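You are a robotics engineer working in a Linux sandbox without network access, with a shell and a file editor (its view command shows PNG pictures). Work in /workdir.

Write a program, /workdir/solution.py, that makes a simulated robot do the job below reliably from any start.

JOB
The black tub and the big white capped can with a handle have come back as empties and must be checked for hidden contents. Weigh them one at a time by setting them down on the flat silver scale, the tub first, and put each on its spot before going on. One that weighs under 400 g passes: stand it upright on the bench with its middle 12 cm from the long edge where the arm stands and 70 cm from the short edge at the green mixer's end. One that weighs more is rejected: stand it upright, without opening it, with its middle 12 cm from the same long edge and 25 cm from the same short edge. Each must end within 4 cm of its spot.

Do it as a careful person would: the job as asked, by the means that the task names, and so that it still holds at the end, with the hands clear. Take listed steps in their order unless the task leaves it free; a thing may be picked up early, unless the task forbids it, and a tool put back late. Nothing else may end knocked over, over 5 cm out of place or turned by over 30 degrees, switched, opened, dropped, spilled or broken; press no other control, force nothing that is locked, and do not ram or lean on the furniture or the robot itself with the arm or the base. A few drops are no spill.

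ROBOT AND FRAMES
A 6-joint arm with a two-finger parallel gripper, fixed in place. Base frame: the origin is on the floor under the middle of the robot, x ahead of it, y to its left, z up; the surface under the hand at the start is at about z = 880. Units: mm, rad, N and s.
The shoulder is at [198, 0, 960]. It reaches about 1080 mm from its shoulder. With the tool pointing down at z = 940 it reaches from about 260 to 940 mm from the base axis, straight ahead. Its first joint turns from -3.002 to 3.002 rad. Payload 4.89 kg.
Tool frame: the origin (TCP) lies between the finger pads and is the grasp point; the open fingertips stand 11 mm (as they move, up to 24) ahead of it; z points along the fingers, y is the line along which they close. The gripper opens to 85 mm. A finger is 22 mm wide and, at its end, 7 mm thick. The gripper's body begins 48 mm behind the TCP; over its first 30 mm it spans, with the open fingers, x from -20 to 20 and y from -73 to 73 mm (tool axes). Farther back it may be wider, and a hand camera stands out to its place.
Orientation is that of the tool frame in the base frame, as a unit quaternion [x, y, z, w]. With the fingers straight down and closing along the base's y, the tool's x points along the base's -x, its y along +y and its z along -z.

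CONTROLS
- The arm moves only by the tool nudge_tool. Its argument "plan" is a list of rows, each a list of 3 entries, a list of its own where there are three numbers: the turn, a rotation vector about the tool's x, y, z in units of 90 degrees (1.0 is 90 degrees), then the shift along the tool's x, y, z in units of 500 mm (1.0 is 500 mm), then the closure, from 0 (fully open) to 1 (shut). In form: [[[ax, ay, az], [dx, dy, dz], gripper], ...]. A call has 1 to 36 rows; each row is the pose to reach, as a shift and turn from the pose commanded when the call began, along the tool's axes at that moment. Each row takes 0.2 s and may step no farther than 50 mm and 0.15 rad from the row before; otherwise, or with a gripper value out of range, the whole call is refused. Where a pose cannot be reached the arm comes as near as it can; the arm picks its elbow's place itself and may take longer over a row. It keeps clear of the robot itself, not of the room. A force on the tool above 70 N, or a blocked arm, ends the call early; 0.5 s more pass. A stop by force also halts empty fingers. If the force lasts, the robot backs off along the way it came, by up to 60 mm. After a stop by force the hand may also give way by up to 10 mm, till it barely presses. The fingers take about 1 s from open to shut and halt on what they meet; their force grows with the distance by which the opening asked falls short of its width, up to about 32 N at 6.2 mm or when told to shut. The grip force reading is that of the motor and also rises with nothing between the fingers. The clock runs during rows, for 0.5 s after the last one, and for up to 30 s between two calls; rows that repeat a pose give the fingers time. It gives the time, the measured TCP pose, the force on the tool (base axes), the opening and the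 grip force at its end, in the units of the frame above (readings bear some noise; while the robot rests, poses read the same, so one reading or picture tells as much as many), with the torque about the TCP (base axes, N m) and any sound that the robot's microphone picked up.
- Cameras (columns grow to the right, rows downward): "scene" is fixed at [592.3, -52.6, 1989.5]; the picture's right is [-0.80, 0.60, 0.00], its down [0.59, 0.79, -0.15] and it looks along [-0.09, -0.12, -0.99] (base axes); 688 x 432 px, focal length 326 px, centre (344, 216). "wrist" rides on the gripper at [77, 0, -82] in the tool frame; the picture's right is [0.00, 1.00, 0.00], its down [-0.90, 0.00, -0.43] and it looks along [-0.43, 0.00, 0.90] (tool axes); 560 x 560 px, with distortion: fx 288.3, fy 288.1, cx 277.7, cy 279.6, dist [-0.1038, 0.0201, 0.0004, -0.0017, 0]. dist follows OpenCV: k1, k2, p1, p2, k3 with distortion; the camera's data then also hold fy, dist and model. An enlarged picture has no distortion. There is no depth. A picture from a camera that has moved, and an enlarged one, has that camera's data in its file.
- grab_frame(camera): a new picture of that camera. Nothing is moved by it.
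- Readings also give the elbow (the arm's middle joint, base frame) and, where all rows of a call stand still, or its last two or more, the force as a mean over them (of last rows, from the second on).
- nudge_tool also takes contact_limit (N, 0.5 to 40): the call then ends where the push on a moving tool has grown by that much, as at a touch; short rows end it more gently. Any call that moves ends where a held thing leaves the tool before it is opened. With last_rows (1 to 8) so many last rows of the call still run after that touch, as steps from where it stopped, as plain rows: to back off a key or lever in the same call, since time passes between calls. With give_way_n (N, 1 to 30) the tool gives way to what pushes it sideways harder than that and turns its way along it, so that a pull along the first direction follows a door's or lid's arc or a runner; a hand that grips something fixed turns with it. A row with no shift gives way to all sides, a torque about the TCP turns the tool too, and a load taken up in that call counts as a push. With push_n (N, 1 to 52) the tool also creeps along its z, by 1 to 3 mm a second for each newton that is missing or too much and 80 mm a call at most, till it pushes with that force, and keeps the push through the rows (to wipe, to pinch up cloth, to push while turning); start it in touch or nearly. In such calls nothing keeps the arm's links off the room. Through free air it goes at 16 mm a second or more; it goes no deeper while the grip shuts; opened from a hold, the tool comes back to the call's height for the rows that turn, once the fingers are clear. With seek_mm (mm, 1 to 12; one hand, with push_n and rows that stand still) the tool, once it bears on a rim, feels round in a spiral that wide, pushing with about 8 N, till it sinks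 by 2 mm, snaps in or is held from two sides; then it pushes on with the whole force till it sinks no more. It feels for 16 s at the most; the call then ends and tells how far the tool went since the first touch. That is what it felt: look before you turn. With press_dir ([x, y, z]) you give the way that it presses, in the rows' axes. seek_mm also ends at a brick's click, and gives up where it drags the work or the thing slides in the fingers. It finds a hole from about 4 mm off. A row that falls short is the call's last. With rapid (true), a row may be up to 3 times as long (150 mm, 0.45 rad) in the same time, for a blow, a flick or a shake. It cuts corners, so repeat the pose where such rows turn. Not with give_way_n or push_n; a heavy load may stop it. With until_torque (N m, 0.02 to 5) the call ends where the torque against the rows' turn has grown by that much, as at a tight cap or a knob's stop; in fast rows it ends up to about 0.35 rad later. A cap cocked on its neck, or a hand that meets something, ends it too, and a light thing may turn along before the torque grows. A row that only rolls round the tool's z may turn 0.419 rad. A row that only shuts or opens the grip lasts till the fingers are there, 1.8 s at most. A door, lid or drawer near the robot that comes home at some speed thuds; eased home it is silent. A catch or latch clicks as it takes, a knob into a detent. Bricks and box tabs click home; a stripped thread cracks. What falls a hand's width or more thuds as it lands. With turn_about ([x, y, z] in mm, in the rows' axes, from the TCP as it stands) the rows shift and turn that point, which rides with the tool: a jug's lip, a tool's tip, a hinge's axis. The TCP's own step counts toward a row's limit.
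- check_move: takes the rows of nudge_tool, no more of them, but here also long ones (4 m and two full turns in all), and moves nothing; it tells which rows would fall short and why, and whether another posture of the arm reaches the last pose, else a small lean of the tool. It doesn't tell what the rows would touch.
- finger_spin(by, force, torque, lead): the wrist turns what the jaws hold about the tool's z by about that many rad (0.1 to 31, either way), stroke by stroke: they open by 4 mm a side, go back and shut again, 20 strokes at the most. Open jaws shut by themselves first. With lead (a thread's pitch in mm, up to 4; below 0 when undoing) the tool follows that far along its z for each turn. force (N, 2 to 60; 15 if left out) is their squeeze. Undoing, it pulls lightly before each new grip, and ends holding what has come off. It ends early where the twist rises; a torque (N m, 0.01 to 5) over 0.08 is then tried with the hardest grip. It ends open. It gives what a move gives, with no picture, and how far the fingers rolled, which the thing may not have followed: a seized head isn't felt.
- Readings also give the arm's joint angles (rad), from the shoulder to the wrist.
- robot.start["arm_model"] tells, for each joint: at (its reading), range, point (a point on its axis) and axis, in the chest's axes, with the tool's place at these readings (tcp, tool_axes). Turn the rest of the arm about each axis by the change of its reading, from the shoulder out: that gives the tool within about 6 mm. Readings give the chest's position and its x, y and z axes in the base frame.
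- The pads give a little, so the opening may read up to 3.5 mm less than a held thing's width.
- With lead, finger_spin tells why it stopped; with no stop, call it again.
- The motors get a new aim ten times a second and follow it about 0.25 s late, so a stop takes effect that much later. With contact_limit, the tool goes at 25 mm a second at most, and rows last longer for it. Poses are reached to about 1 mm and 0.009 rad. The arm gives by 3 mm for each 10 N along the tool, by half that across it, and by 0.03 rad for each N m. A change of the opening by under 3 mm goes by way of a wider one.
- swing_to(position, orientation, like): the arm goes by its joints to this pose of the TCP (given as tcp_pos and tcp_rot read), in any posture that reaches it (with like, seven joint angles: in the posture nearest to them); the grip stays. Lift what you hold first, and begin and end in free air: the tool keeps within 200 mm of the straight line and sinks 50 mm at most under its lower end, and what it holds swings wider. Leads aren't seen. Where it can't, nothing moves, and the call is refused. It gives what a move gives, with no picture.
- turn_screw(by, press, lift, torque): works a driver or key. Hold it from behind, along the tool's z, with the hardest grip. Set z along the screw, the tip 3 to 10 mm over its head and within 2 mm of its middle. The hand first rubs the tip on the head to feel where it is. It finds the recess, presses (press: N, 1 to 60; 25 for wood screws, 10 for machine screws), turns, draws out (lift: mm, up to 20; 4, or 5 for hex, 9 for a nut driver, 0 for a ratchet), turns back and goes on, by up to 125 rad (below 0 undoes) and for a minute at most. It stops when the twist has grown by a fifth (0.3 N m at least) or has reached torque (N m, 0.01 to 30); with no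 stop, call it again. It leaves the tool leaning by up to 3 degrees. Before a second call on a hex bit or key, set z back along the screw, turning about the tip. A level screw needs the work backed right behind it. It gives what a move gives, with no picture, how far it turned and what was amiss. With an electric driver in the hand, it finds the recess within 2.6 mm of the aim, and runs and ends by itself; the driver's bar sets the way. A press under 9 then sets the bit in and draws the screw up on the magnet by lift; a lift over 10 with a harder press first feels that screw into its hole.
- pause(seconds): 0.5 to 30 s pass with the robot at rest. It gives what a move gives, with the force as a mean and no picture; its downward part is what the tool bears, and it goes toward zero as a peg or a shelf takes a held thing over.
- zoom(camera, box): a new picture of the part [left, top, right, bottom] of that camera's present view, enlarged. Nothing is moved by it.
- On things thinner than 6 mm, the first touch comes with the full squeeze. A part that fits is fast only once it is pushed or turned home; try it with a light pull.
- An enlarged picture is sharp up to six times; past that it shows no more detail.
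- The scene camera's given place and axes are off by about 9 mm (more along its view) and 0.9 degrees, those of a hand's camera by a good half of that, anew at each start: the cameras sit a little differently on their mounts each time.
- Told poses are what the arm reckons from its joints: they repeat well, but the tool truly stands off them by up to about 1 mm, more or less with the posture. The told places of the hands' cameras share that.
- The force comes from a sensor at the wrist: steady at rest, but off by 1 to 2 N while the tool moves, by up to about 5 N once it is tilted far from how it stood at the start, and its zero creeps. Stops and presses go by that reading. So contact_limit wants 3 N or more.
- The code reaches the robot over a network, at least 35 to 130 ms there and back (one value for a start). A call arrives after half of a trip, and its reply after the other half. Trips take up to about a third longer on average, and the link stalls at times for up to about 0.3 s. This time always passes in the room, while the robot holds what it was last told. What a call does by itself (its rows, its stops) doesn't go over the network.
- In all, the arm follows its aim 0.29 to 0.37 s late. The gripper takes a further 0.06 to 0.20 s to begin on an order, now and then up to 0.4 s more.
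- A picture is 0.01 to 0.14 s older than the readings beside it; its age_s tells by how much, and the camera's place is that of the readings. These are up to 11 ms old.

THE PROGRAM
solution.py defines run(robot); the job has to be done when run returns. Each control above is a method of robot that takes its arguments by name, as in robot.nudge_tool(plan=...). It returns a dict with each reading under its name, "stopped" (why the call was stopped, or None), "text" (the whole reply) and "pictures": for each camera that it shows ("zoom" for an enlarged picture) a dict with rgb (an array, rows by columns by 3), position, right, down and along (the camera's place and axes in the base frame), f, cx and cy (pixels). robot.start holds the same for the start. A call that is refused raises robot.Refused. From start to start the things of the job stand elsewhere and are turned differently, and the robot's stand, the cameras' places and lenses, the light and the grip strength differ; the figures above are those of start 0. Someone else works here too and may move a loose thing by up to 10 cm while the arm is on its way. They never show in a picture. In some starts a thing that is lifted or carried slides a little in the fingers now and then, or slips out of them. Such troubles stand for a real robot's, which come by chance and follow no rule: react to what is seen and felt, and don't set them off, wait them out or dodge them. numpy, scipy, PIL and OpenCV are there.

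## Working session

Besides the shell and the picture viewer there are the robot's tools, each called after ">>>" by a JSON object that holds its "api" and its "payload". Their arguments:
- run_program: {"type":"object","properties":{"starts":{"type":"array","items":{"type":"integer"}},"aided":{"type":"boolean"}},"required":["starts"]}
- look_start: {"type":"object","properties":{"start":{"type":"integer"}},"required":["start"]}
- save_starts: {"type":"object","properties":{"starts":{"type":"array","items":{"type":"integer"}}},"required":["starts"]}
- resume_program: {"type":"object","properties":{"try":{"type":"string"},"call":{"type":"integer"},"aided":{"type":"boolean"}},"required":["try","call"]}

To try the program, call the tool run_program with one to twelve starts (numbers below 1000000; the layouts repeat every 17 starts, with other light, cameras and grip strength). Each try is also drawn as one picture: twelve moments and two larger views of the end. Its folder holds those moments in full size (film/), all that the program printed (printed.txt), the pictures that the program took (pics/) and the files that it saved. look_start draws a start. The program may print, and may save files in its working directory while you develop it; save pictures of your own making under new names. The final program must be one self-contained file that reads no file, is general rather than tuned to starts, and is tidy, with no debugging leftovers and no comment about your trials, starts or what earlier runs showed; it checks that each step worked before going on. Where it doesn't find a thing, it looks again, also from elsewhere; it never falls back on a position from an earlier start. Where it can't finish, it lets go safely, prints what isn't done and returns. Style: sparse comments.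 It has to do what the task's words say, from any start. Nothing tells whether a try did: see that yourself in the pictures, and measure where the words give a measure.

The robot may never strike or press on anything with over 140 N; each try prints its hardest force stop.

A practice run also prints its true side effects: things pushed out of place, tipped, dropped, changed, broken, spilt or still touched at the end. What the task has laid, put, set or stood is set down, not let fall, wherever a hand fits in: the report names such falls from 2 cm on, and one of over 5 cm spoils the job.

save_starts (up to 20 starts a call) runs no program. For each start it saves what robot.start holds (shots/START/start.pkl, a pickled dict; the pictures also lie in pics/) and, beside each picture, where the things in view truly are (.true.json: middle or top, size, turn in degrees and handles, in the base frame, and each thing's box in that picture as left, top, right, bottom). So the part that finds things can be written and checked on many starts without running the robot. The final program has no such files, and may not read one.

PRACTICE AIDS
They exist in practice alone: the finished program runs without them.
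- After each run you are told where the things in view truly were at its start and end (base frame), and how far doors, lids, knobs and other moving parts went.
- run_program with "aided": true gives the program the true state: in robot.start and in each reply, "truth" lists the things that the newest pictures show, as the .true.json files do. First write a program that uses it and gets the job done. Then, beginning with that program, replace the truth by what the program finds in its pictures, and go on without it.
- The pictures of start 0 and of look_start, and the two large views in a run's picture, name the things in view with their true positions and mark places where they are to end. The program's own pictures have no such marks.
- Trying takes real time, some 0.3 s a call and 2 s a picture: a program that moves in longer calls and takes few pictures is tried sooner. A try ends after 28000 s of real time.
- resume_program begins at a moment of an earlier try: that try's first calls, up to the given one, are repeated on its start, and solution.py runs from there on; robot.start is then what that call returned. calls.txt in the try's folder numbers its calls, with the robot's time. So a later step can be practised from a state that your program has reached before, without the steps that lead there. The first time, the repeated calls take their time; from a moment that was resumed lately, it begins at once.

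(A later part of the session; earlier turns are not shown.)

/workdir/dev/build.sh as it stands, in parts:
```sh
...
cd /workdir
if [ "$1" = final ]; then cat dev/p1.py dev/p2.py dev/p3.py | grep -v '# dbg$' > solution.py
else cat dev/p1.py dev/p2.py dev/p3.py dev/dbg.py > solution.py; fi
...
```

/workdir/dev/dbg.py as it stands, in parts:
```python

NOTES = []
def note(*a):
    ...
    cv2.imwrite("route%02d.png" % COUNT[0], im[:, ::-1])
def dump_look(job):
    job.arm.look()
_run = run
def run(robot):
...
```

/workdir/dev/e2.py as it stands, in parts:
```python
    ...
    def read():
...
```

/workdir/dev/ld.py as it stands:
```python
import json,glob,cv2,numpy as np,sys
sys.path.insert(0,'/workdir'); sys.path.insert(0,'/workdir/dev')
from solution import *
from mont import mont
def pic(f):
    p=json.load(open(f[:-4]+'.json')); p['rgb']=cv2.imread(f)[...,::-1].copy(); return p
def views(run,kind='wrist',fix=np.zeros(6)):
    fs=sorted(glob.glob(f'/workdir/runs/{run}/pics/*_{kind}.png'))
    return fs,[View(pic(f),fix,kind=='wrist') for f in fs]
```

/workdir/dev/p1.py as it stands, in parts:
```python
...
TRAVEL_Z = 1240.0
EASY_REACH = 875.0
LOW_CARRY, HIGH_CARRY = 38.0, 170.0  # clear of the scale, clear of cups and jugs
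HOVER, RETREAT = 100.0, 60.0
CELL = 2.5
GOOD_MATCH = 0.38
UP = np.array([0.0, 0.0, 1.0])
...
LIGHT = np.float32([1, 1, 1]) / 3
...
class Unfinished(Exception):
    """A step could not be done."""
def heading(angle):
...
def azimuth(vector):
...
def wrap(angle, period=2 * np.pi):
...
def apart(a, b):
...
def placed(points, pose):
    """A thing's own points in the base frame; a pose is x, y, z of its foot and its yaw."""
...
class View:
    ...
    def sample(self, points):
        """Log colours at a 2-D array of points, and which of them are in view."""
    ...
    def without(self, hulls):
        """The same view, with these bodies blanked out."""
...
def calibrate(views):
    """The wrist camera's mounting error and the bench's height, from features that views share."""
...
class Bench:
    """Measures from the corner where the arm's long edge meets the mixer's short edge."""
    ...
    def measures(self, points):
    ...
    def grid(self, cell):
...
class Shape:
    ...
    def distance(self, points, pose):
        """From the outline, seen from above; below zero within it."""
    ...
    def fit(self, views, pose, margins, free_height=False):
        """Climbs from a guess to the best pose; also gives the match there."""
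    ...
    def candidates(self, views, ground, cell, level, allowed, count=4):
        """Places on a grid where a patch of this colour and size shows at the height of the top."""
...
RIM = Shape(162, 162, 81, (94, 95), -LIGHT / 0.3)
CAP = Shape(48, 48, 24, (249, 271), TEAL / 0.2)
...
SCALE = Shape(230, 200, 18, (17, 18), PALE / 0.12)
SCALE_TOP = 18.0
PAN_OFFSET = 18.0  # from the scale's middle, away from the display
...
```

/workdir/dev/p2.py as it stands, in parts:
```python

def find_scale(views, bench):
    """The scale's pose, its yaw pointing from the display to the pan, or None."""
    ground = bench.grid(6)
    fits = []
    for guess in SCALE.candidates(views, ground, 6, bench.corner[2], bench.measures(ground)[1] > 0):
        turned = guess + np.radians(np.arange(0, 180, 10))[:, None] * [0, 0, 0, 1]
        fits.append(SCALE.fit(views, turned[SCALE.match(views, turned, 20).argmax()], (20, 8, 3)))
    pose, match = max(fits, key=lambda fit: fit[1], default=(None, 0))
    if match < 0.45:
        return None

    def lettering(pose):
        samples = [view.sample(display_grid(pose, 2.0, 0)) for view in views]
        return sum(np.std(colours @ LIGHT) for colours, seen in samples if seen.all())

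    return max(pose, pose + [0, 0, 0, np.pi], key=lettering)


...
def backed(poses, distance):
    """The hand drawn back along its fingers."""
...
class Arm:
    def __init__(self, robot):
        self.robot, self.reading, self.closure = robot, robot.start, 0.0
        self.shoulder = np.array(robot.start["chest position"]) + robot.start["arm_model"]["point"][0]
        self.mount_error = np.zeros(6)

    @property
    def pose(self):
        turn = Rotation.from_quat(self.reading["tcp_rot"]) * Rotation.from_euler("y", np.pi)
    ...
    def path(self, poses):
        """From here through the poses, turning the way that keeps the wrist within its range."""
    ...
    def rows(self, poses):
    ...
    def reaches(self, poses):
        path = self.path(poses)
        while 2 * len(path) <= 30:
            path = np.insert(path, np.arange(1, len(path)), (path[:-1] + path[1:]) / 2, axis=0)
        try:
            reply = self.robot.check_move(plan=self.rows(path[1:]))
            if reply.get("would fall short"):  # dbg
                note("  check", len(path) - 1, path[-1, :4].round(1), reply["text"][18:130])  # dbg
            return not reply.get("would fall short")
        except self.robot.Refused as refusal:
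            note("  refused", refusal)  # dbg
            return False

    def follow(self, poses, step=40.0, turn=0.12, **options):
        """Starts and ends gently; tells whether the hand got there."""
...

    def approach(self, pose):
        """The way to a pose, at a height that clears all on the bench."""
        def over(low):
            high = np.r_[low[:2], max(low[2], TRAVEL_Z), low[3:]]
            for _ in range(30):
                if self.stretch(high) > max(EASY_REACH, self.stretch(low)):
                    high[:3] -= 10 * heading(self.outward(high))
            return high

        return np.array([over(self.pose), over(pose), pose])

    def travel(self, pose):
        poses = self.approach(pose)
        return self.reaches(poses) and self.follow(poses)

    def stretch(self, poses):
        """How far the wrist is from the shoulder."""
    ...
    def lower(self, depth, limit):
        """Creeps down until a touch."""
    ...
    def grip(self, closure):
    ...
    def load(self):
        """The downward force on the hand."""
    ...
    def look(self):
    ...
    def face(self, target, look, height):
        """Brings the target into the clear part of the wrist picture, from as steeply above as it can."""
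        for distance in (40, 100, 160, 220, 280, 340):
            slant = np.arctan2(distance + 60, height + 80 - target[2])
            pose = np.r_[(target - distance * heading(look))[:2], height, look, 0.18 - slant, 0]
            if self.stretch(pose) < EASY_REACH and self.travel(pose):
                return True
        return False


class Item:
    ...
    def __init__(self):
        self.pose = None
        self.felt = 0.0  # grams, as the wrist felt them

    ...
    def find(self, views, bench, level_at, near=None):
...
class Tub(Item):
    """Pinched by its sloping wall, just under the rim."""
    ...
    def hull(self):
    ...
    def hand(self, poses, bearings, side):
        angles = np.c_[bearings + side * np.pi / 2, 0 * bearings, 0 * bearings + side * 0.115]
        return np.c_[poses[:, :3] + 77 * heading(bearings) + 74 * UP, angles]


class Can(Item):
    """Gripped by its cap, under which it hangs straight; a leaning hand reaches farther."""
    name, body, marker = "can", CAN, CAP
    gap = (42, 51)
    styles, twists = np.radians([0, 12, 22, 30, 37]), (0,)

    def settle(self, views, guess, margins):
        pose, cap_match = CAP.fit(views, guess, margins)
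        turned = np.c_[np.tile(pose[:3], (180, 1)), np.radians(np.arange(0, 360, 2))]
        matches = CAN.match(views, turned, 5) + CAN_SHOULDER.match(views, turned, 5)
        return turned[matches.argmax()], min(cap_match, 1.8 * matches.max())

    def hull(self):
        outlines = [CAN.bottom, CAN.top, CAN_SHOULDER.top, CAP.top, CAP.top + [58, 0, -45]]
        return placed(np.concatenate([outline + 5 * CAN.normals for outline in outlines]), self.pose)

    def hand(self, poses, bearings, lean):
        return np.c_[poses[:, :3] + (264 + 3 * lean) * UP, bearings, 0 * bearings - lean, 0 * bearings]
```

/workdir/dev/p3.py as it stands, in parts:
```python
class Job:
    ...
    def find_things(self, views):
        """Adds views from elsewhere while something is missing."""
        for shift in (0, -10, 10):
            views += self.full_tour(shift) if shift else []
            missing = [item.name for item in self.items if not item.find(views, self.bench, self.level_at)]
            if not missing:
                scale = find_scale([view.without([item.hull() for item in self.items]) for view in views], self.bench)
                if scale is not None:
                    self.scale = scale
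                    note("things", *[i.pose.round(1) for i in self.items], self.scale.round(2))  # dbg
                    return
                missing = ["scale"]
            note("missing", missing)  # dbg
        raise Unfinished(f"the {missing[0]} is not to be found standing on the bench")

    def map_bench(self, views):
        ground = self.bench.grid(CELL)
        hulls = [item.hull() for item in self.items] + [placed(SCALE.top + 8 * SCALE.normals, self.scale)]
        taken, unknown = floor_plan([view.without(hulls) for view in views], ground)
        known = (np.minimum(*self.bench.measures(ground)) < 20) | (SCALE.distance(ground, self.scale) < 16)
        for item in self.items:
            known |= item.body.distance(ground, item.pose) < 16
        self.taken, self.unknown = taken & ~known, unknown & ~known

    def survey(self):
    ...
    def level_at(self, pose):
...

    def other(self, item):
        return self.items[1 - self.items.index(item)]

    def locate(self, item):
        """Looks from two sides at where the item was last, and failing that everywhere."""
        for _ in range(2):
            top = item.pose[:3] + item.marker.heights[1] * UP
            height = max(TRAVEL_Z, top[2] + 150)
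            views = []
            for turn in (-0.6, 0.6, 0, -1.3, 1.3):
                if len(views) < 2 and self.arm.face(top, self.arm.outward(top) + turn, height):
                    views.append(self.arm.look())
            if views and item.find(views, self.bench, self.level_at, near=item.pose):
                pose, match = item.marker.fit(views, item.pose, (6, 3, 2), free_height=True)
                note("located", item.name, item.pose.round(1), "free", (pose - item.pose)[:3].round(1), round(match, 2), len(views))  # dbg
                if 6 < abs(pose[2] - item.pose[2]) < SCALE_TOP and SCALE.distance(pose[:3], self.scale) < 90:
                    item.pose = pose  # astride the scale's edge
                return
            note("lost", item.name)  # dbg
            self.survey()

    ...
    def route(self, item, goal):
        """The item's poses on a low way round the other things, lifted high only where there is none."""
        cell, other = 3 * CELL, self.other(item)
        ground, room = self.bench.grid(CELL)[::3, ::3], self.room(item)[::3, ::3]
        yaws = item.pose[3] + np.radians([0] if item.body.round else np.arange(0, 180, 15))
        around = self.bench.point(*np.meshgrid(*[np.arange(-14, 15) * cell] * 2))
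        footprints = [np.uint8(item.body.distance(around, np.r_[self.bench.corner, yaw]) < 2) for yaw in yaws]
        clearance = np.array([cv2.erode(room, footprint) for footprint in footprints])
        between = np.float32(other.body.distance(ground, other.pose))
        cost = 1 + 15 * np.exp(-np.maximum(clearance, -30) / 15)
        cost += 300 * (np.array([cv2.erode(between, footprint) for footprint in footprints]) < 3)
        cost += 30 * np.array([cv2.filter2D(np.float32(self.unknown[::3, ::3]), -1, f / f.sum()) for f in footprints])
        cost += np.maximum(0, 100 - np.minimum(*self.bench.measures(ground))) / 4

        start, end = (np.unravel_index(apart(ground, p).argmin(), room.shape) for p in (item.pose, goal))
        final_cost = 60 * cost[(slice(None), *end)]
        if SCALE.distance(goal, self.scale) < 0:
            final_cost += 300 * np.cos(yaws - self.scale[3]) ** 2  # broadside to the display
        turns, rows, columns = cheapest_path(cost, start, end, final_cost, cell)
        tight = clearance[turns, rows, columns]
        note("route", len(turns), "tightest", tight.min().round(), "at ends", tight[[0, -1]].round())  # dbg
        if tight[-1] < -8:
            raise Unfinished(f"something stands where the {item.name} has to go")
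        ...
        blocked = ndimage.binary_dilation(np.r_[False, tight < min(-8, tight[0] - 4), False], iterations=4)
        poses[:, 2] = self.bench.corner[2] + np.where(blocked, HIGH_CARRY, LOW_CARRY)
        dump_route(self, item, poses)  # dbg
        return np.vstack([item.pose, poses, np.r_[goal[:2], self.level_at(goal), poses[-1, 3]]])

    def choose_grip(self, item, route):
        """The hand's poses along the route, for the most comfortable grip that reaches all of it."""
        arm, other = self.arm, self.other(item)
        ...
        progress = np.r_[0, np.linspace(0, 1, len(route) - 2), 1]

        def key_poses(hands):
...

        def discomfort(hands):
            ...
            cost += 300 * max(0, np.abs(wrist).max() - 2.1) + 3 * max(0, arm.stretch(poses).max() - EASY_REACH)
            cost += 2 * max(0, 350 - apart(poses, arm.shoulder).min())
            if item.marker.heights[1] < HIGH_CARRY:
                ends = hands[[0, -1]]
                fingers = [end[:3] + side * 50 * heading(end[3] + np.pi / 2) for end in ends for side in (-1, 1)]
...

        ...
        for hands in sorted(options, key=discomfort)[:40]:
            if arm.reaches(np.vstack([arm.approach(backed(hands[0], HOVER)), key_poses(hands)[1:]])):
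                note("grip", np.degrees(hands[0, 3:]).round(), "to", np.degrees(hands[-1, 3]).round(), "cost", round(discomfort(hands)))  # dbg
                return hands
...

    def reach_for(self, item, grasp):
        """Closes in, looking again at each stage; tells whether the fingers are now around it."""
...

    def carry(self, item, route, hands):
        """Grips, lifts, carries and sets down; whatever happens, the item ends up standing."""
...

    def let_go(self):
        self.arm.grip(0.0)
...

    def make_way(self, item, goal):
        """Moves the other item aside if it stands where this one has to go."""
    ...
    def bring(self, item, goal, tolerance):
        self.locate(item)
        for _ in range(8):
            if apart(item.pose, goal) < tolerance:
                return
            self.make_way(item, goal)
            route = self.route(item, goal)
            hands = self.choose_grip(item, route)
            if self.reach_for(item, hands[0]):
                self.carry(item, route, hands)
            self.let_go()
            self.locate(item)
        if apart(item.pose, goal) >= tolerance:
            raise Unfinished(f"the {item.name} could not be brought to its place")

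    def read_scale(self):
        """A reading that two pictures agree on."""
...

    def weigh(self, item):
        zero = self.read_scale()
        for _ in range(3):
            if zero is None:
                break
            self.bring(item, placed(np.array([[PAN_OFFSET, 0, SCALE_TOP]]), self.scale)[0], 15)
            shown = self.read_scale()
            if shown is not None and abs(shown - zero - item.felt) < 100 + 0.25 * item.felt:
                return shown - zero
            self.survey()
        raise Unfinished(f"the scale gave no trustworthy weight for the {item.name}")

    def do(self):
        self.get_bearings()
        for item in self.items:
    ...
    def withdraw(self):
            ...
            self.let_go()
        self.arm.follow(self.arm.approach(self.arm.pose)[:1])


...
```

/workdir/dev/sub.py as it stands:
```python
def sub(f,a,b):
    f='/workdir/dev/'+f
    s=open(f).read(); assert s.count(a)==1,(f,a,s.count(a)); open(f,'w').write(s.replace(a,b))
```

```bash
cd /workdir && cp -r dev /tmp/dev_backup_014 && python3 - <<'E'
import sys; sys.path.insert(0,'dev')
from sub import sub
sub('p1.py','''LOW_CARRY, HIGH_CARRY = 38.0, 170.0  # clear of the scale, clear of cups and jugs
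''','''LOW_CARRY, HIGH_CARRY = 48.0, 170.0  # room to sag in the fingers; clear of cups and jugs
SLID = 11.0
''')
sub('p2.py','''def find_scale(views, bench):
    """The scale's pose, its yaw pointing from the display to the pan, or None."""
    ground = bench.grid(6)
    fits = []
    for guess in SCALE.candidates(views, ground, 6, bench.corner[2], bench.measures(ground)[1] > 0):
        turned = guess + np.radians(np.arange(0, 180, 10))[:, None] * [0, 0, 0, 1]
        fits.append(SCALE.fit(views, turned[SCALE.match(views, turned, 20).argmax()], (20, 8, 3)))
    pose, match = max(fits, key=lambda fit: fit[1], default=(None, 0))
    if match < 0.45:
        return None
''','''def find_scale(views, bench, last_seen):
    """The scale's pose, its yaw pointing from the display to the pan, or None."""
    if last_seen is None:
        ground = bench.grid(6)
        guesses = SCALE.candidates(views, ground, 6, bench.corner[2], bench.measures(ground)[1] > 0)
        shifts, turns = np.arange(-45, 46, 15), np.arange(0, 180, 10)
    else:
        guesses, shifts, turns = [last_seen], np.arange(-135, 136, 15), np.arange(-40, 41, 10)
    moves = np.stack(np.meshgrid(shifts, shifts, 0, np.radians(turns)), -1).reshape(-1, 4)
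    fits = [SCALE.fit(views, guess + moves[SCALE.match(views, guess + moves, 15).argmax()], (15, 8, 3))
            for guess in guesses]
    pose, match = max(fits, key=lambda fit: fit[1], default=(None, 0))
    note("scale match", round(match, 2))  # dbg
    if match < GOOD_MATCH:
        return None
    if last_seen is not None:
        return pose
''')
sub('p2.py','''        while 2 * len(path) <= 30:
''','''        while 2 * (len(path) - 1) <= 36:
''')
sub('p2.py','''        try:
            reply = self.robot.check_move(plan=self.rows(path[1:]))
            if reply.get("would fall short"):  # dbg
                note("  check", len(path) - 1, path[-1, :4].round(1), reply["text"][18:130])  # dbg
            return not reply.get("would fall short")
        except self.robot.Refused as refusal:
            note("  refused", refusal)  # dbg
            return False
''','''        try:
            reply = self.robot.check_move(plan=self.rows(path[1:]))
        except self.robot.Refused:
            note("  refused")  # dbg
            return False
        if reply.get("would fall short"):  # dbg
            note("  check", len(path) - 1, path[-1, :4].round(1), short(reply["text"]))  # dbg
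        return not reply.get("would fall short")
''')
sub('p2.py','''    def approach(self, pose):
        """The way to a pose, at a height that clears all on the bench."""
        def over(low):
            high = np.r_[low[:2], max(low[2], TRAVEL_Z), low[3:]]
            for _ in range(30):
                if self.stretch(high) > max(EASY_REACH, self.stretch(low)):
                    high[:3] -= 10 * heading(self.outward(high))
            return high

        return np.array([over(self.pose), over(pose), pose])

    def travel(self, pose):
        poses = self.approach(pose)
        return self.reaches(poses) and self.follow(poses)
''','''    def over(self, low, radius):
        """A pose above this one that clears all on the bench, at least so far from the arm's base."""
        outward = heading(self.outward(low))
        high = np.r_[low[:2], max(low[2], TRAVEL_Z), low[3:]]
        high[:3] += max(0, radius - apart(low, self.shoulder)) * outward
        for _ in range(30):
            if self.stretch(high) > max(EASY_REACH, self.stretch(low)):
                high[:3] -= 10 * outward
        return high

    def way_to(self, pose):
        """Up, across and down, swinging wider where the elbow would meet the robot's body; or None."""
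        for radius in (0, 440, 520, 600):
            way = np.array([self.over(low, radius) for low in np.linspace(*self.path([pose]), 7)] + [pose])
            if self.reaches(way):
                return way
        return None

    def travel(self, pose):
        way = self.way_to(pose)
        return way is not None and self.follow(way)
''')
sub('p2.py','''        for distance in (40, 100, 160, 220, 280, 340):
            slant = np.arctan2(distance + 60, height + 80 - target[2])
            pose = np.r_[(target - distance * heading(look))[:2], height, look, 0.18 - slant, 0]
            if self.stretch(pose) < EASY_REACH and self.travel(pose):
''','''        for distance in (40, -30, 100, -100, 160, 220, 280, 340):
            slant = np.arctan2(distance + 60, height + 80 - target[2])
            pose = np.r_[(target - distance * heading(look))[:2], height, look, 0.18 - slant, 0]
            if self.stretch(pose) < EASY_REACH and apart(pose, self.shoulder) > 330 and self.travel(pose):
''')
sub('p2.py','''        return np.c_[poses[:, :3] + 77 * heading(bearings) + 74 * UP, angles]
''','''        return np.c_[poses[:, :3] + 77 * heading(bearings) + 74 * UP, angles]

    def sag(self, view, hand):
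        """How far the rim beside the fingers lies under its place; it may lie aslant."""
        drops, degrees = np.arange(-12, 42, 0.5), np.arange(18, 50, 0.5)
        arc = azimuth(hand[:3] - self.pose[:3]) - np.sign(hand[5]) * np.radians(degrees)
        rim = self.pose[:3] + 80 * heading(arc) + RIM.heights[1] * UP
        edges = []
        for slope in np.arange(-0.3, 0.5, 0.05):
            light = view.sample(rim - (drops[:, None] + slope * (degrees - 25))[..., None] * UP)[0] @ LIGHT
            edges.append(ndimage.gaussian_filter1d(np.abs(np.median(np.gradient(light, axis=0), axis=1)), 4))
        return drops[np.max(edges, axis=0).argmax()]
''')
sub('p2.py','''np.radians([0, 12, 22, 30, 37]), (0,)''','''np.radians([0, 12, 22, 30, 37, 44]), (0,)''')
sub('p2.py','''min(cap_match, 1.8 * matches.max())''','''(cap_match + min(cap_match, 1.8 * matches.max())) / 2''')
sub('p2.py','''        return np.c_[poses[:, :3] + (264 + 3 * lean) * UP, bearings, 0 * bearings - lean, 0 * bearings]
''','''        return np.c_[poses[:, :3] + (264 + 3 * lean) * UP, bearings, 0 * bearings - lean, 0 * bearings]

    def sag(self, view, hand):
        drops = np.arange(-12, 42, 0.5)
        return drops[CAP.match([view], self.pose - drops[:, None] * [0, 0, 1, 0], 5).argmax()]
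''')
sub('p3.py','''                scale = find_scale([view.without([item.hull() for item in self.items]) for view in views], self.bench)
''','''                hulls = [item.hull() for item in self.items]
                scale = find_scale([view.without(hulls) for view in views], self.bench, self.scale)
''')
sub('p3.py','''                if 6 < abs(pose[2] - item.pose[2]) < SCALE_TOP and SCALE.distance(pose[:3], self.scale) < 90:
''','''                if 6 < abs(pose[2] - item.pose[2]) < 28 and SCALE.distance(pose[:3], self.scale) < 90:
''')
sub('p3.py','''        poses[:, 2] = self.bench.corner[2] + np.where(blocked, HIGH_CARRY, LOW_CARRY)
''','''        heights = np.where(blocked, HIGH_CARRY, LOW_CARRY + SCALE_TOP * (self.from_scale(item, poses) < 30))
        poses[:, 2] = self.bench.corner[2] + ndimage.uniform_filter1d(heights, 3, mode="nearest")
''')
sub('p3.py','''    def other(self, item):
''','''    def from_scale(self, item, poses):
        return SCALE.distance(placed(item.body.top, poses), self.scale).min(axis=-1)

    def other(self, item):
''')
sub('p3.py','''    def choose_grip(self, item, route):
''','''    def choose_grip(self, item, route, failed):
''')
sub('p3.py','''            cost += 2 * max(0, 350 - apart(poses, arm.shoulder).min())
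''','''            cost += 2 * max(0, 350 - apart(poses, arm.shoulder).min())
            cost += sum(60 for grasp in failed if apart(grasp, hands[0]) < 20 and abs(wrap(grasp - hands[0])[3]) < 0.4)
''')
sub('p3.py','''            if arm.reaches(np.vstack([arm.approach(backed(hands[0], HOVER)), key_poses(hands)[1:]])):
''','''            way = arm.way_to(backed(hands[0], HOVER))
            if way is not None and arm.reaches(np.vstack([way, key_poses(hands)[1:]])):
''')
s=open('dev/p3.py').read()
a=s.index('    def carry('); b=s.index('    def let_go(')
s=s[:a]+'''    def take_hold(self, item):
        self.arm.unloaded = self.arm.load()
        self.arm.grip(1.0)
        note(" gap", self.arm.reading["finger_gap"], self.arm.reading["finger_force"])  # dbg
        return item.gap[0] < self.arm.reading["finger_gap"] < item.gap[1]

    def carry(self, item, route, hands):
        """Lifts and carries in stages; what has slid is set down where there is room, to be gripped anew."""
        arm = self.arm
        stops = np.linspace(1, len(route) - 2, len(route) // 14 + 2).round().astype(int)
        for before, here in zip(np.r_[0, stops], stops):
            arrived = arm.follow(hands[before + 1:here + 1], step=20 if before else 8, turn=0.08)
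            item.pose = route[here] + np.r_[(arm.pose - hands[here])[:3], 0]
            if "left the tool" in (arm.reading["stopped"] or "") or arm.reading["finger_gap"] < item.gap[0] / 2:
                note(" lost hold", arm.reading["stopped"], arm.reading["finger_gap"], item.pose.round())  # dbg
                break
            sag = item.sag(arm.look(), arm.pose)
            note(" stage", here, len(route) - 2, arrived, "sag", sag, arm.reading["finger_gap"], arm.reading["ft_force"])  # dbg
            if here == 1 and sag < SLID:
                item.felt = arm.load() - arm.unloaded
                note(" felt", round(item.felt, 1))  # dbg
            has_room = here == 1 or self.from_scale(item, item.pose) > 15
            if not arrived or here == stops[-1] or (sag > SLID and has_room):
                self.set_down(item, sag)
                break
        item.pose[2] = self.level_at(item.pose)

    def set_down(self, item, sag):
        """Lowers the item until the hand no longer bears it."""
        arm = self.arm
        foot = arm.pose[2] - item.pose[2]
        for _ in range(3):
            arm.lower(arm.pose[2] - foot - self.bench.corner[2] + 12, 3 + max(0, item.felt) / 5)
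            note(" touch at", round(arm.pose[2] - foot - self.level_at(item.pose), 1), arm.reading["stopped"])  # dbg
            if arm.pose[2] - foot - max(0, sag) < self.level_at(item.pose) + 10:
                break
        for _ in range(5):
            borne = arm.load() - arm.unloaded
            note("  bears", round(borne, 1))  # dbg
            if borne < 2:
                break
            arm.follow([arm.pose - [0, 0, 0.3 * borne + 0.3, 0, 0, 0]], step=1)

'''+s[b:]
open('dev/p3.py','w').write(s)
sub('p2.py','''        self.mount_error = np.zeros(6)

''','''        self.mount_error = np.zeros(6)
        self.unloaded = 0.0

''')
sub('p2.py','''0.0  # grams, as the wrist felt them''','''0.0  # its weight in N, as the wrist felt it''')
sub('p3.py','''        self.locate(item)
        for _ in range(8):
            if apart(item.pose, goal) < tolerance:
                return
            self.make_way(item, goal)
            route = self.route(item, goal)
            hands = self.choose_grip(item, route)
            if self.reach_for(item, hands[0]):
                self.carry(item, route, hands)
''','''        self.locate(item)
        failed = []
        for _ in range(10):
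            if apart(item.pose, goal) < tolerance:
                return
            self.make_way(item, goal)
            route = self.route(item, goal)
            hands = self.choose_grip(item, route, failed)
            if self.reach_for(item, hands[0]) and self.take_hold(item):
                self.carry(item, route, hands)
            else:
                failed.append(hands[0])
''')
s=open('dev/p3.py').read()
a=s.index('    def weigh('); b=s.index('    def do(')
s=s[:a]+'''    def weigh(self, item):
        """The scale's reading counts where it agrees roughly with what the wrist felt."""
        zero = None
        for _ in range(4):
            zero = self.read_scale() if zero is None else zero
            if zero is not None:
                self.bring(item, placed(np.array([[PAN_OFFSET, 0, SCALE_TOP]]), self.scale)[0], 15)
                shown, felt = self.read_scale(), item.felt * 1000 / 9.81
                if shown is not None and abs(shown - zero - felt) < 150 + 0.2 * felt:
                    return shown - zero
            self.survey()
        raise Unfinished(f"the scale gave no trustworthy weight for the {item.name}")

'''+s[b:]
open('dev/p3.py','w').write(s)
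sub('p3.py','''self.arm.follow(self.arm.approach(self.arm.pose)[:1])''','''self.arm.follow([self.arm.over(self.arm.pose, 0)])''')
sub('dbg.py','''def dump_look(job):
    job.arm.look()
''','''def short(text):
    m = re.search(r"row (\\d+)(?:[, \\d]*, (\\d+))? \\(row \\d+: (.{0,40})", text)
    return m.groups() if m else text[:80]
''')
E
dev/build.sh; python3 - <<'E'
import sys,time; sys.path.insert(0,'/workdir/dev'); sys.path.insert(0,'/workdir')
import os; os.chdir('/tmp')
from ld import *
import re
for run in sorted(os.listdir('/workdir/runs')):
    if run[:3] not in('013','014'): continue
    N=open(f'/workdir/runs/{run}/notes.txt').read()
    fs,vs=views(run); vs=vs[1:10]; me,h=calibrate(vs)
    corner=np.array(re.search(r'short \S+ \S+ \[(.*)\]',N)[1].split(),float)
    bench=Bench(corner,np.radians(-135),np.radians(-45))
    items=[Tub(),Can()]
    for i in items: i.find(vs,bench,lambda p:880.)
    ws=[v.without([i.hull() for i in items]) for v in vs]
    t=time.time(); s=find_scale(ws,bench,None); t1=time.time()-t
    s2=find_scale(ws,bench,s+[60,-70,0,0.3]); 
    print(run,s.round(1),(s2-s).round(1),NOTES[-2:],round(t1,1),round(time.time()-t-t1,1))
E
```

```text
1029 solution.py
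013_start1 [ 555.3 -482.3  880.     5.5] [ 0.1  0.1  0.  -0. ] ['scale match 0.71', 'scale match 0.71'] 0.5 0.3
013_start16 [ 714.6 -605.2  880.     5.5] [ 0.   0.1  0.  -0. ] ['scale match 0.68', 'scale match 0.68'] 0.5 0.3
013_start7 [ 559.8 -446.9  880.     5.5] [ 0.4 -0.1  0.   0. ] ['scale match 0.75', 'scale match 0.75'] 0.5 0.3
014_start0 [ 707.3 -525.1  880.     5.5] [ 0.3 -0.1  0.   0. ] ['scale match 0.63', 'scale match 0.63'] 0.5 0.3
014_start12 [ 555.9 -444.2  880.     5.5] [ 0.2 -0.1  0.   0. ] ['scale match 0.69', 'scale match 0.69'] 0.5 0.3
014_start13 [ 604.5 -502.9  880.     5.5] [ 0.3 -0.5  0.   0. ] ['scale match 0.65', 'scale match 0.65'] 0.5 0.3
014_start15 [ 632.  -518.8  880.     5.5] [-0.1  0.2  0.   0. ] ['scale match 0.74', 'scale match 0.74'] 0.5 0.3
014_start2 [ 519.  -477.3  880.     5.5] [0.4 0.  0.  0. ] ['scale match 0.75', 'scale match 0.75'] 0.5 0.3
014_start3 [ 584.1 -523.4  880.     5.5] [0.1 0.1 0.  0. ] ['scale match 0.69', 'scale match 0.69'] 0.5 0.3
014_start4 [ 667.3 -482.8  880.     5.5] [-0.1  0.2  0.  -0. ] ['scale match 0.67', 'scale match 0.67'] 0.5 0.3
014_start5 [ 597.8 -555.1  880.     5.5] [ 0.   0.1  0.  -0. ] ['scale match 0.72', 'scale match 0.72'] 0.5 0.3
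```

>>> {"api": "run_program", "payload": {"starts": [2,5,15,4,16,13]}}

```text
start 2: the program ran to its end; ended at 383 s after 266 calls; force stops 0; side effects: none; picture: runs/015_start2/film.png
truly, at the start (base frame, mm): mortar tub middle [124.0, -545.0, 928.0], turned 33.0 degrees; kitchen scale pan top [533.0, -490.0, 898.0], turned -135.0 degrees; bench front strip top [230.0, -343.0, 880.0], turned -135.0 degrees; deionised water jug middle [573.0, -39.0, 1014.0], turned 27.0 degrees; belt start button middle [140.0, -714.0, 943.0], slid to -0.0 (shut 0.0, open 4.0); kitchen scale tare button middle [413.0, -462.0, 899.0], slid to -0.0 (shut 0.0, open 2.0); belt direction switch middle [185.0, -759.0, 944.0], turned to -35.0 degrees (shut -35.0, open 35.0); belt stop button middle [93.0, -761.0, 943.0], slid to -0.0 (shut 0.0, open 4.0)
truly, at the end (base frame, mm): mortar tub middle [315.0, -242.0, 928.0], turned 34.0 degrees; kitchen scale pan top [533.0, -490.0, 898.0], turned -135.0 degrees; bench front strip top [230.0, -343.0, 880.0], turned -135.0 degrees; deionised water jug middle [633.0, 73.0, 1014.0], turned 86.0 degrees; lid middle [633.0, 73.0, 1140.0], turned 86.0 degrees; mixer switch middle [867.0, -4.0, 1157.0], turned to -60.0 degrees (shut -60.0, open 60.0); measuring jug middle [679.0, -170.0, 952.0], turned 45.0 degrees; mixer head middle [980.0, -117.0, 1180.0], slid to 0.0 (shut 0.0, open 170.0)
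truly, parts that move: belt start button slides from 0 (shut) to 4 (open) mm: -0 at the start, -0 to -0 on the way, -0 at the end; kitchen scale tare button slides from 0 (shut) to 2 (open) mm: -0 at the start, -0 to -0 on the way, -0 at the end; belt direction switch turns from -35 (shut) to 35 (open) degrees: -35 at the start, -35 to -35 on the way, -35 at the end; belt stop button slides from 0 (shut) to 4 (open) mm: -0 at the start, -0 to -0 on the way, -0 at the end; plasticiser pump slides from 0 (shut) to 13 (open) mm: -0 at the start, -0 to -0 on the way, -0 at the end; mixer switch turns from -60 (shut) to 60 (open) degrees: -60 at the start, -60 to -60 on the way, -60 at the end; mixer head slides from 0 (shut) to 170 (open) mm: 0 at the start, 0 to 0 on the way, 0 at the end; mixer paddle turns from 0 (shut) to 360 (open) degrees: -0 at the start, -0 to -0 on the way, -0 at the end
The tub weighs 140 g: passed.
The can weighs 1590 g: rejected.
Both are weighed and stand on their spots.

start 5: the program ran to its end; ended at 447 s after 331 calls; force stops 0; side effects: none; picture: runs/015_start5/film.png
truly, at the start (base frame, mm): mortar tub middle [167.0, -409.0, 928.0], turned -178.0 degrees; kitchen scale pan top [610.0, -568.0, 898.0], turned -135.0 degrees; bench front strip top [230.0, -343.0, 880.0], turned -135.0 degrees; deionised water jug middle [624.0, 25.0, 1014.0], turned 29.0 degrees; kitchen scale tare button middle [490.0, -539.0, 899.0], slid to -0.0 (shut 0.0, open 2.0); kitchen scale middle [598.0, -555.0, 889.0], turned -135.0 degrees; dosing cup middle [693.0, -410.0, 923.0], turned -135.0 degrees
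truly, at the end (base frame, mm): mortar tub middle [318.0, -249.0, 928.0], turned -174.0 degrees; kitchen scale pan top [610.0, -568.0, 898.0], turned -135.0 degrees; bench front strip top [230.0, -343.0, 880.0], turned -135.0 degrees; deionised water jug middle [642.0, 72.0, 1014.0], turned 15.0 degrees; lid middle [642.0, 72.0, 1140.0], turned 15.0 degrees; mixer switch middle [867.0, -4.0, 1157.0], turned to -60.0 degrees (shut -60.0, open 60.0); mixer head middle [980.0, -117.0, 1180.0], slid to 0.0 (shut 0.0, open 170.0)
truly, parts that move: kitchen scale tare button slides from 0 (shut) to 2 (open) mm: -0 at the start, -0 to -0 on the way, -0 at the end; plasticiser pump slides from 0 (shut) to 13 (open) mm: -0 at the start, -0 to -0 on the way, -0 at the end; mixer switch turns from -60 (shut) to 60 (open) degrees: -60 at the start, -60 to -60 on the way, -60 at the end; mixer head slides from 0 (shut) to 170 (open) mm: 0 at the start, 0 to 0 on the way, 0 at the end; mixer paddle turns from 0 (shut) to 360 (open) degrees: -0 at the start, -0 to -0 on the way, -0 at the end; belt start button slides from 0 (shut) to 4 (open) mm: -0 at the start, -0 to -0 on the way, -0 at the end; belt direction switch turns from -35 (shut) to 35 (open) degrees: -35 at the start, -35 to -35 on the way, -35 at the end; belt stop button slides from 0 (shut) to 4 (open) mm: -0 at the start, -0 to -0 on the way, -0 at the end
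The tub weighs 140 g: passed.
The can weighs 1590 g: rejected.
Both are weighed and stand on their spots.

start 15: the program ran to its end; ended at 394 s after 288 calls; force stops 0; side effects: none; picture: runs/015_start15/film.png
truly, at the start (base frame, mm): mortar tub middle [178.0, -443.0, 928.0], turned 52.0 degrees; kitchen scale pan top [646.0, -532.0, 898.0], turned -135.0 degrees; bench front strip top [265.0, -308.0, 880.0], turned -135.0 degrees; deionised water jug middle [513.0, -78.0, 1014.0], turned -102.0 degrees; lid middle [513.0, -78.0, 1140.0], turned -102.0 degrees
truly, at the end (base frame, mm): mortar tub middle [350.0, -210.0, 928.0], turned 99.0 degrees; kitchen scale pan top [646.0, -532.0, 898.0], turned -135.0 degrees; bench front strip top [265.0, -308.0, 880.0], turned -135.0 degrees; deionised water jug middle [672.0, 108.0, 1014.0], turned -87.0 degrees; lid middle [672.0, 108.0, 1140.0], turned -87.0 degrees; mixer switch middle [902.0, 31.0, 1157.0], turned to -60.0 degrees (shut -60.0, open 60.0); mixer head middle [1015.0, -81.0, 1180.0], slid to 0.0 (shut 0.0, open 170.0)
truly, parts that move: kitchen scale tare button slides from 0 (shut) to 2 (open) mm: -0 at the start, -0 to -0 on the way, -0 at the end; plasticiser pump slides from 0 (shut) to 13 (open) mm: -0 at the start, -0 to -0 on the way, -0 at the end; mixer switch turns from -60 (shut) to 60 (open) degrees: -60 at the start, -60 to -60 on the way, -60 at the end; mixer head slides from 0 (shut) to 170 (open) mm: 0 at the start, 0 to 0 on the way, 0 at the end; mixer paddle turns from 0 (shut) to 360 (open) degrees: -0 at the start, -0 to -0 on the way, -0 at the end; belt start button slides from 0 (shut) to 4 (open) mm: -0 at the start, -0 to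 -0 on the way, -0 at the end; belt direction switch turns from -35 (shut) to 35 (open) degrees: -35 at the start, -35 to -35 on the way, -35 at the end; belt stop button slides from 0 (shut) to 4 (open) mm: -0 at the start, -0 to -0 on the way, -0 at the end
The tub weighs 140 g: passed.
The can weighs 1590 g: rejected.
Both are weighed and stand on their spots.

start 4: the program ran to its end; ended at 398 s after 284 calls; force stops 0; side effects: none; picture: runs/015_start4/film.png
truly, at the start (base frame, mm): mortar tub middle [358.0, -348.0, 928.0], turned 119.0 degrees; kitchen scale pan top [680.0, -496.0, 898.0], turned -135.0 degrees; bench front strip top [301.0, -272.0, 880.0], turned -135.0 degrees; deionised water jug middle [539.0, 13.0, 1014.0], turned -158.0 degrees; belt start button middle [211.0, -643.0, 943.0], slid to -0.0 (shut 0.0, open 4.0); belt direction switch middle [255.0, -688.0, 944.0], turned to -35.0 degrees (shut -35.0, open 35.0); belt stop button middle [164.0, -690.0, 943.0], slid to -0.0 (shut 0.0, open 4.0); belt speed switch middle [209.0, -735.0, 944.0], turned to -35.0 degrees (shut -35.0, open 35.0); emergency stop middle [311.0, -744.0, 961.0], slid to 0.0 (shut 0.0, open 7.0); kitchen scale tare button middle [560.0, -468.0, 899.0], slid to -0.0 (shut 0.0, open 2.0)
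truly, at the end (base frame, mm): mortar tub middle [384.0, -173.0, 928.0], turned 134.0 degrees; kitchen scale pan top [680.0, -496.0, 898.0], turned -135.0 degrees; bench front strip top [301.0, -272.0, 880.0], turned -135.0 degrees; deionised water jug middle [706.0, 142.0, 1014.0], turned -98.0 degrees; lid middle [706.0, 142.0, 1140.0], turned -98.0 degrees; mixer switch middle [938.0, 67.0, 1157.0], turned to -60.0 degrees (shut -60.0, open 60.0); mixer head middle [1050.0, -46.0, 1180.0], slid to 0.0 (shut 0.0, open 170.0)
truly, parts that move: belt start button slides from 0 (shut) to 4 (open) mm: -0 at the start, -0 to -0 on the way, -0 at the end; belt direction switch turns from -35 (shut) to 35 (open) degrees: -35 at the start, -35 to -35 on the way, -35 at the end; belt stop button slides from 0 (shut) to 4 (open) mm: -0 at the start, -0 to -0 on the way, -0 at the end; belt speed switch turns from -35 (shut) to 35 (open) degrees: -35 at the start, -35 to -35 on the way, -35 at the end; emergency stop slides from 0 (shut) to 7 (open) mm: 0 at the start, 0 to 0 on the way, 0 at the end; kitchen scale tare button slides from 0 (shut) to 2 (open) mm: -0 at the start, -0 to -0 on the way, -0 at the end; mixer switch turns from -60 (shut) to 60 (open) degrees: -60 at the start, -60 to -60 on the way, -60 at the end; mixer head slides from 0 (shut) to 170 (open) mm: 0 at the start, 0 to 0 on the way, 0 at the end
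The tub weighs 140 g: passed.
The can weighs 1590 g: rejected.
Both are weighed and stand on their spots.

start 16: the program ran to its end; ended at 403 s after 266 calls; force stops 0; side effects: none; picture: runs/015_start16/film.png
truly, at the start (base frame, mm): mortar tub middle [390.0, -456.0, 928.0], turned 22.0 degrees; kitchen scale pan top [730.0, -617.0, 898.0], turned -135.0 degrees; bench front strip top [336.0, -378.0, 880.0], turned -135.0 degrees; deionised water jug middle [597.0, -139.0, 1014.0], turned 32.0 degrees; gauging trowel middle [-53.0, -732.0, 908.0], turned -135.0 degrees; belt start button middle [246.0, -750.0, 943.0], slid to -0.0 (shut 0.0, open 4.0); belt stop button middle [199.0, -796.0, 943.0], slid to -0.0 (shut 0.0, open 4.0)
truly, at the end (base frame, mm): mortar tub middle [420.0, -282.0, 928.0], turned 70.0 degrees; kitchen scale pan top [730.0, -617.0, 898.0], turned -135.0 degrees; bench front strip top [336.0, -378.0, 880.0], turned -135.0 degrees; deionised water jug middle [739.0, 42.0, 1014.0], turned 61.0 degrees; lid middle [739.0, 42.0, 1140.0], turned 61.0 degrees; mixer switch middle [973.0, -40.0, 1157.0], turned to -60.0 degrees (shut -60.0, open 60.0); mixer head middle [1086.0, -152.0, 1180.0], slid to 0.0 (shut 0.0, open 170.0)
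truly, parts that move: belt start button slides from 0 (shut) to 4 (open) mm: -0 at the start, -0 to -0 on the way, -0 at the end; belt stop button slides from 0 (shut) to 4 (open) mm: -0 at the start, -0 to -0 on the way, -0 at the end; kitchen scale tare button slides from 0 (shut) to 2 (open) mm: -0 at the start, -0 to -0 on the way, -0 at the end; mixer switch turns from -60 (shut) to 60 (open) degrees: -60 at the start, -60 to -60 on the way, -60 at the end; plasticiser pump slides from 0 (shut) to 13 (open) mm: -0 at the start, -0 to -0 on the way, -0 at the end; belt direction switch turns from -35 (shut) to 35 (open) degrees: -35 at the start, -35 to -35 on the way, -35 at the end; belt speed switch turns from -35 (shut) to 35 (open) degrees: -35 at the start, -35 to -35 on the way, -35 at the end; emergency stop slides from 0 (shut) to 7 (open) mm: 0 at the start, 0 to 0 on the way, 0 at the end
The tub weighs 140 g: passed.
The can weighs 1590 g: rejected.
Both are weighed and stand on their spots.

start 13: the program ran to its end; ended at 368 s after 260 calls; force stops 0; side effects: none; picture: runs/015_start13/film.png
truly, at the start (base frame, mm): mortar tub middle [291.0, -404.0, 928.0], turned -153.0 degrees; kitchen scale pan top [620.0, -516.0, 898.0], turned -135.0 degrees; bench front strip top [265.0, -378.0, 880.0], turned -135.0 degrees; deionised water jug middle [588.0, -93.0, 1014.0], turned -29.0 degrees; lid middle [588.0, -93.0, 1140.0], turned -29.0 degrees; measuring jug middle [766.0, -196.0, 952.0], turned 45.0 degrees; mixer switch middle [902.0, -39.0, 1157.0], turned to -60.0 degrees (shut -60.0, open 60.0); dosing cup middle [702.0, -358.0, 923.0], turned -135.0 degrees
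truly, at the end (base frame, mm): mortar tub middle [352.0, -280.0, 928.0], turned -150.0 degrees; kitchen scale pan top [620.0, -516.0, 898.0], turned -135.0 degrees; bench front strip top [265.0, -378.0, 880.0], turned -135.0 degrees; deionised water jug middle [672.0, 36.0, 1014.0], turned -74.0 degrees; lid middle [672.0, 36.0, 1140.0], turned -74.0 degrees; mixer switch middle [902.0, -39.0, 1157.0], turned to -60.0 degrees (shut -60.0, open 60.0); mixer head middle [1015.0, -152.0, 1180.0], slid to 0.0 (shut 0.0, open 170.0); measuring jug middle [766.0, -196.0, 952.0], turned 45.0 degrees
truly, parts that move: mixer switch turns from -60 (shut) to 60 (open) degrees: -60 at the start, -60 to -60 on the way, -60 at the end; kitchen scale tare button slides from 0 (shut) to 2 (open) mm: -0 at the start, -0 to -0 on the way, -0 at the end; plasticiser pump slides from 0 (shut) to 13 (open) mm: -0 at the start, -0 to -0 on the way, -0 at the end; mixer head slides from 0 (shut) to 170 (open) mm: 0 at the start, 0 to 0 on the way, 0 at the end; mixer paddle turns from 0 (shut) to 360 (open) degrees: -0 at the start, -0 to -0 on the way, -0 at the end; belt start button slides from 0 (shut) to 4 (open) mm: -0 at the start, -0 to -0 on the way, -0 at the end
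The tub weighs 140 g: passed.
The can weighs 1590 g: rejected.
Both are weighed and stand on their spots.
```

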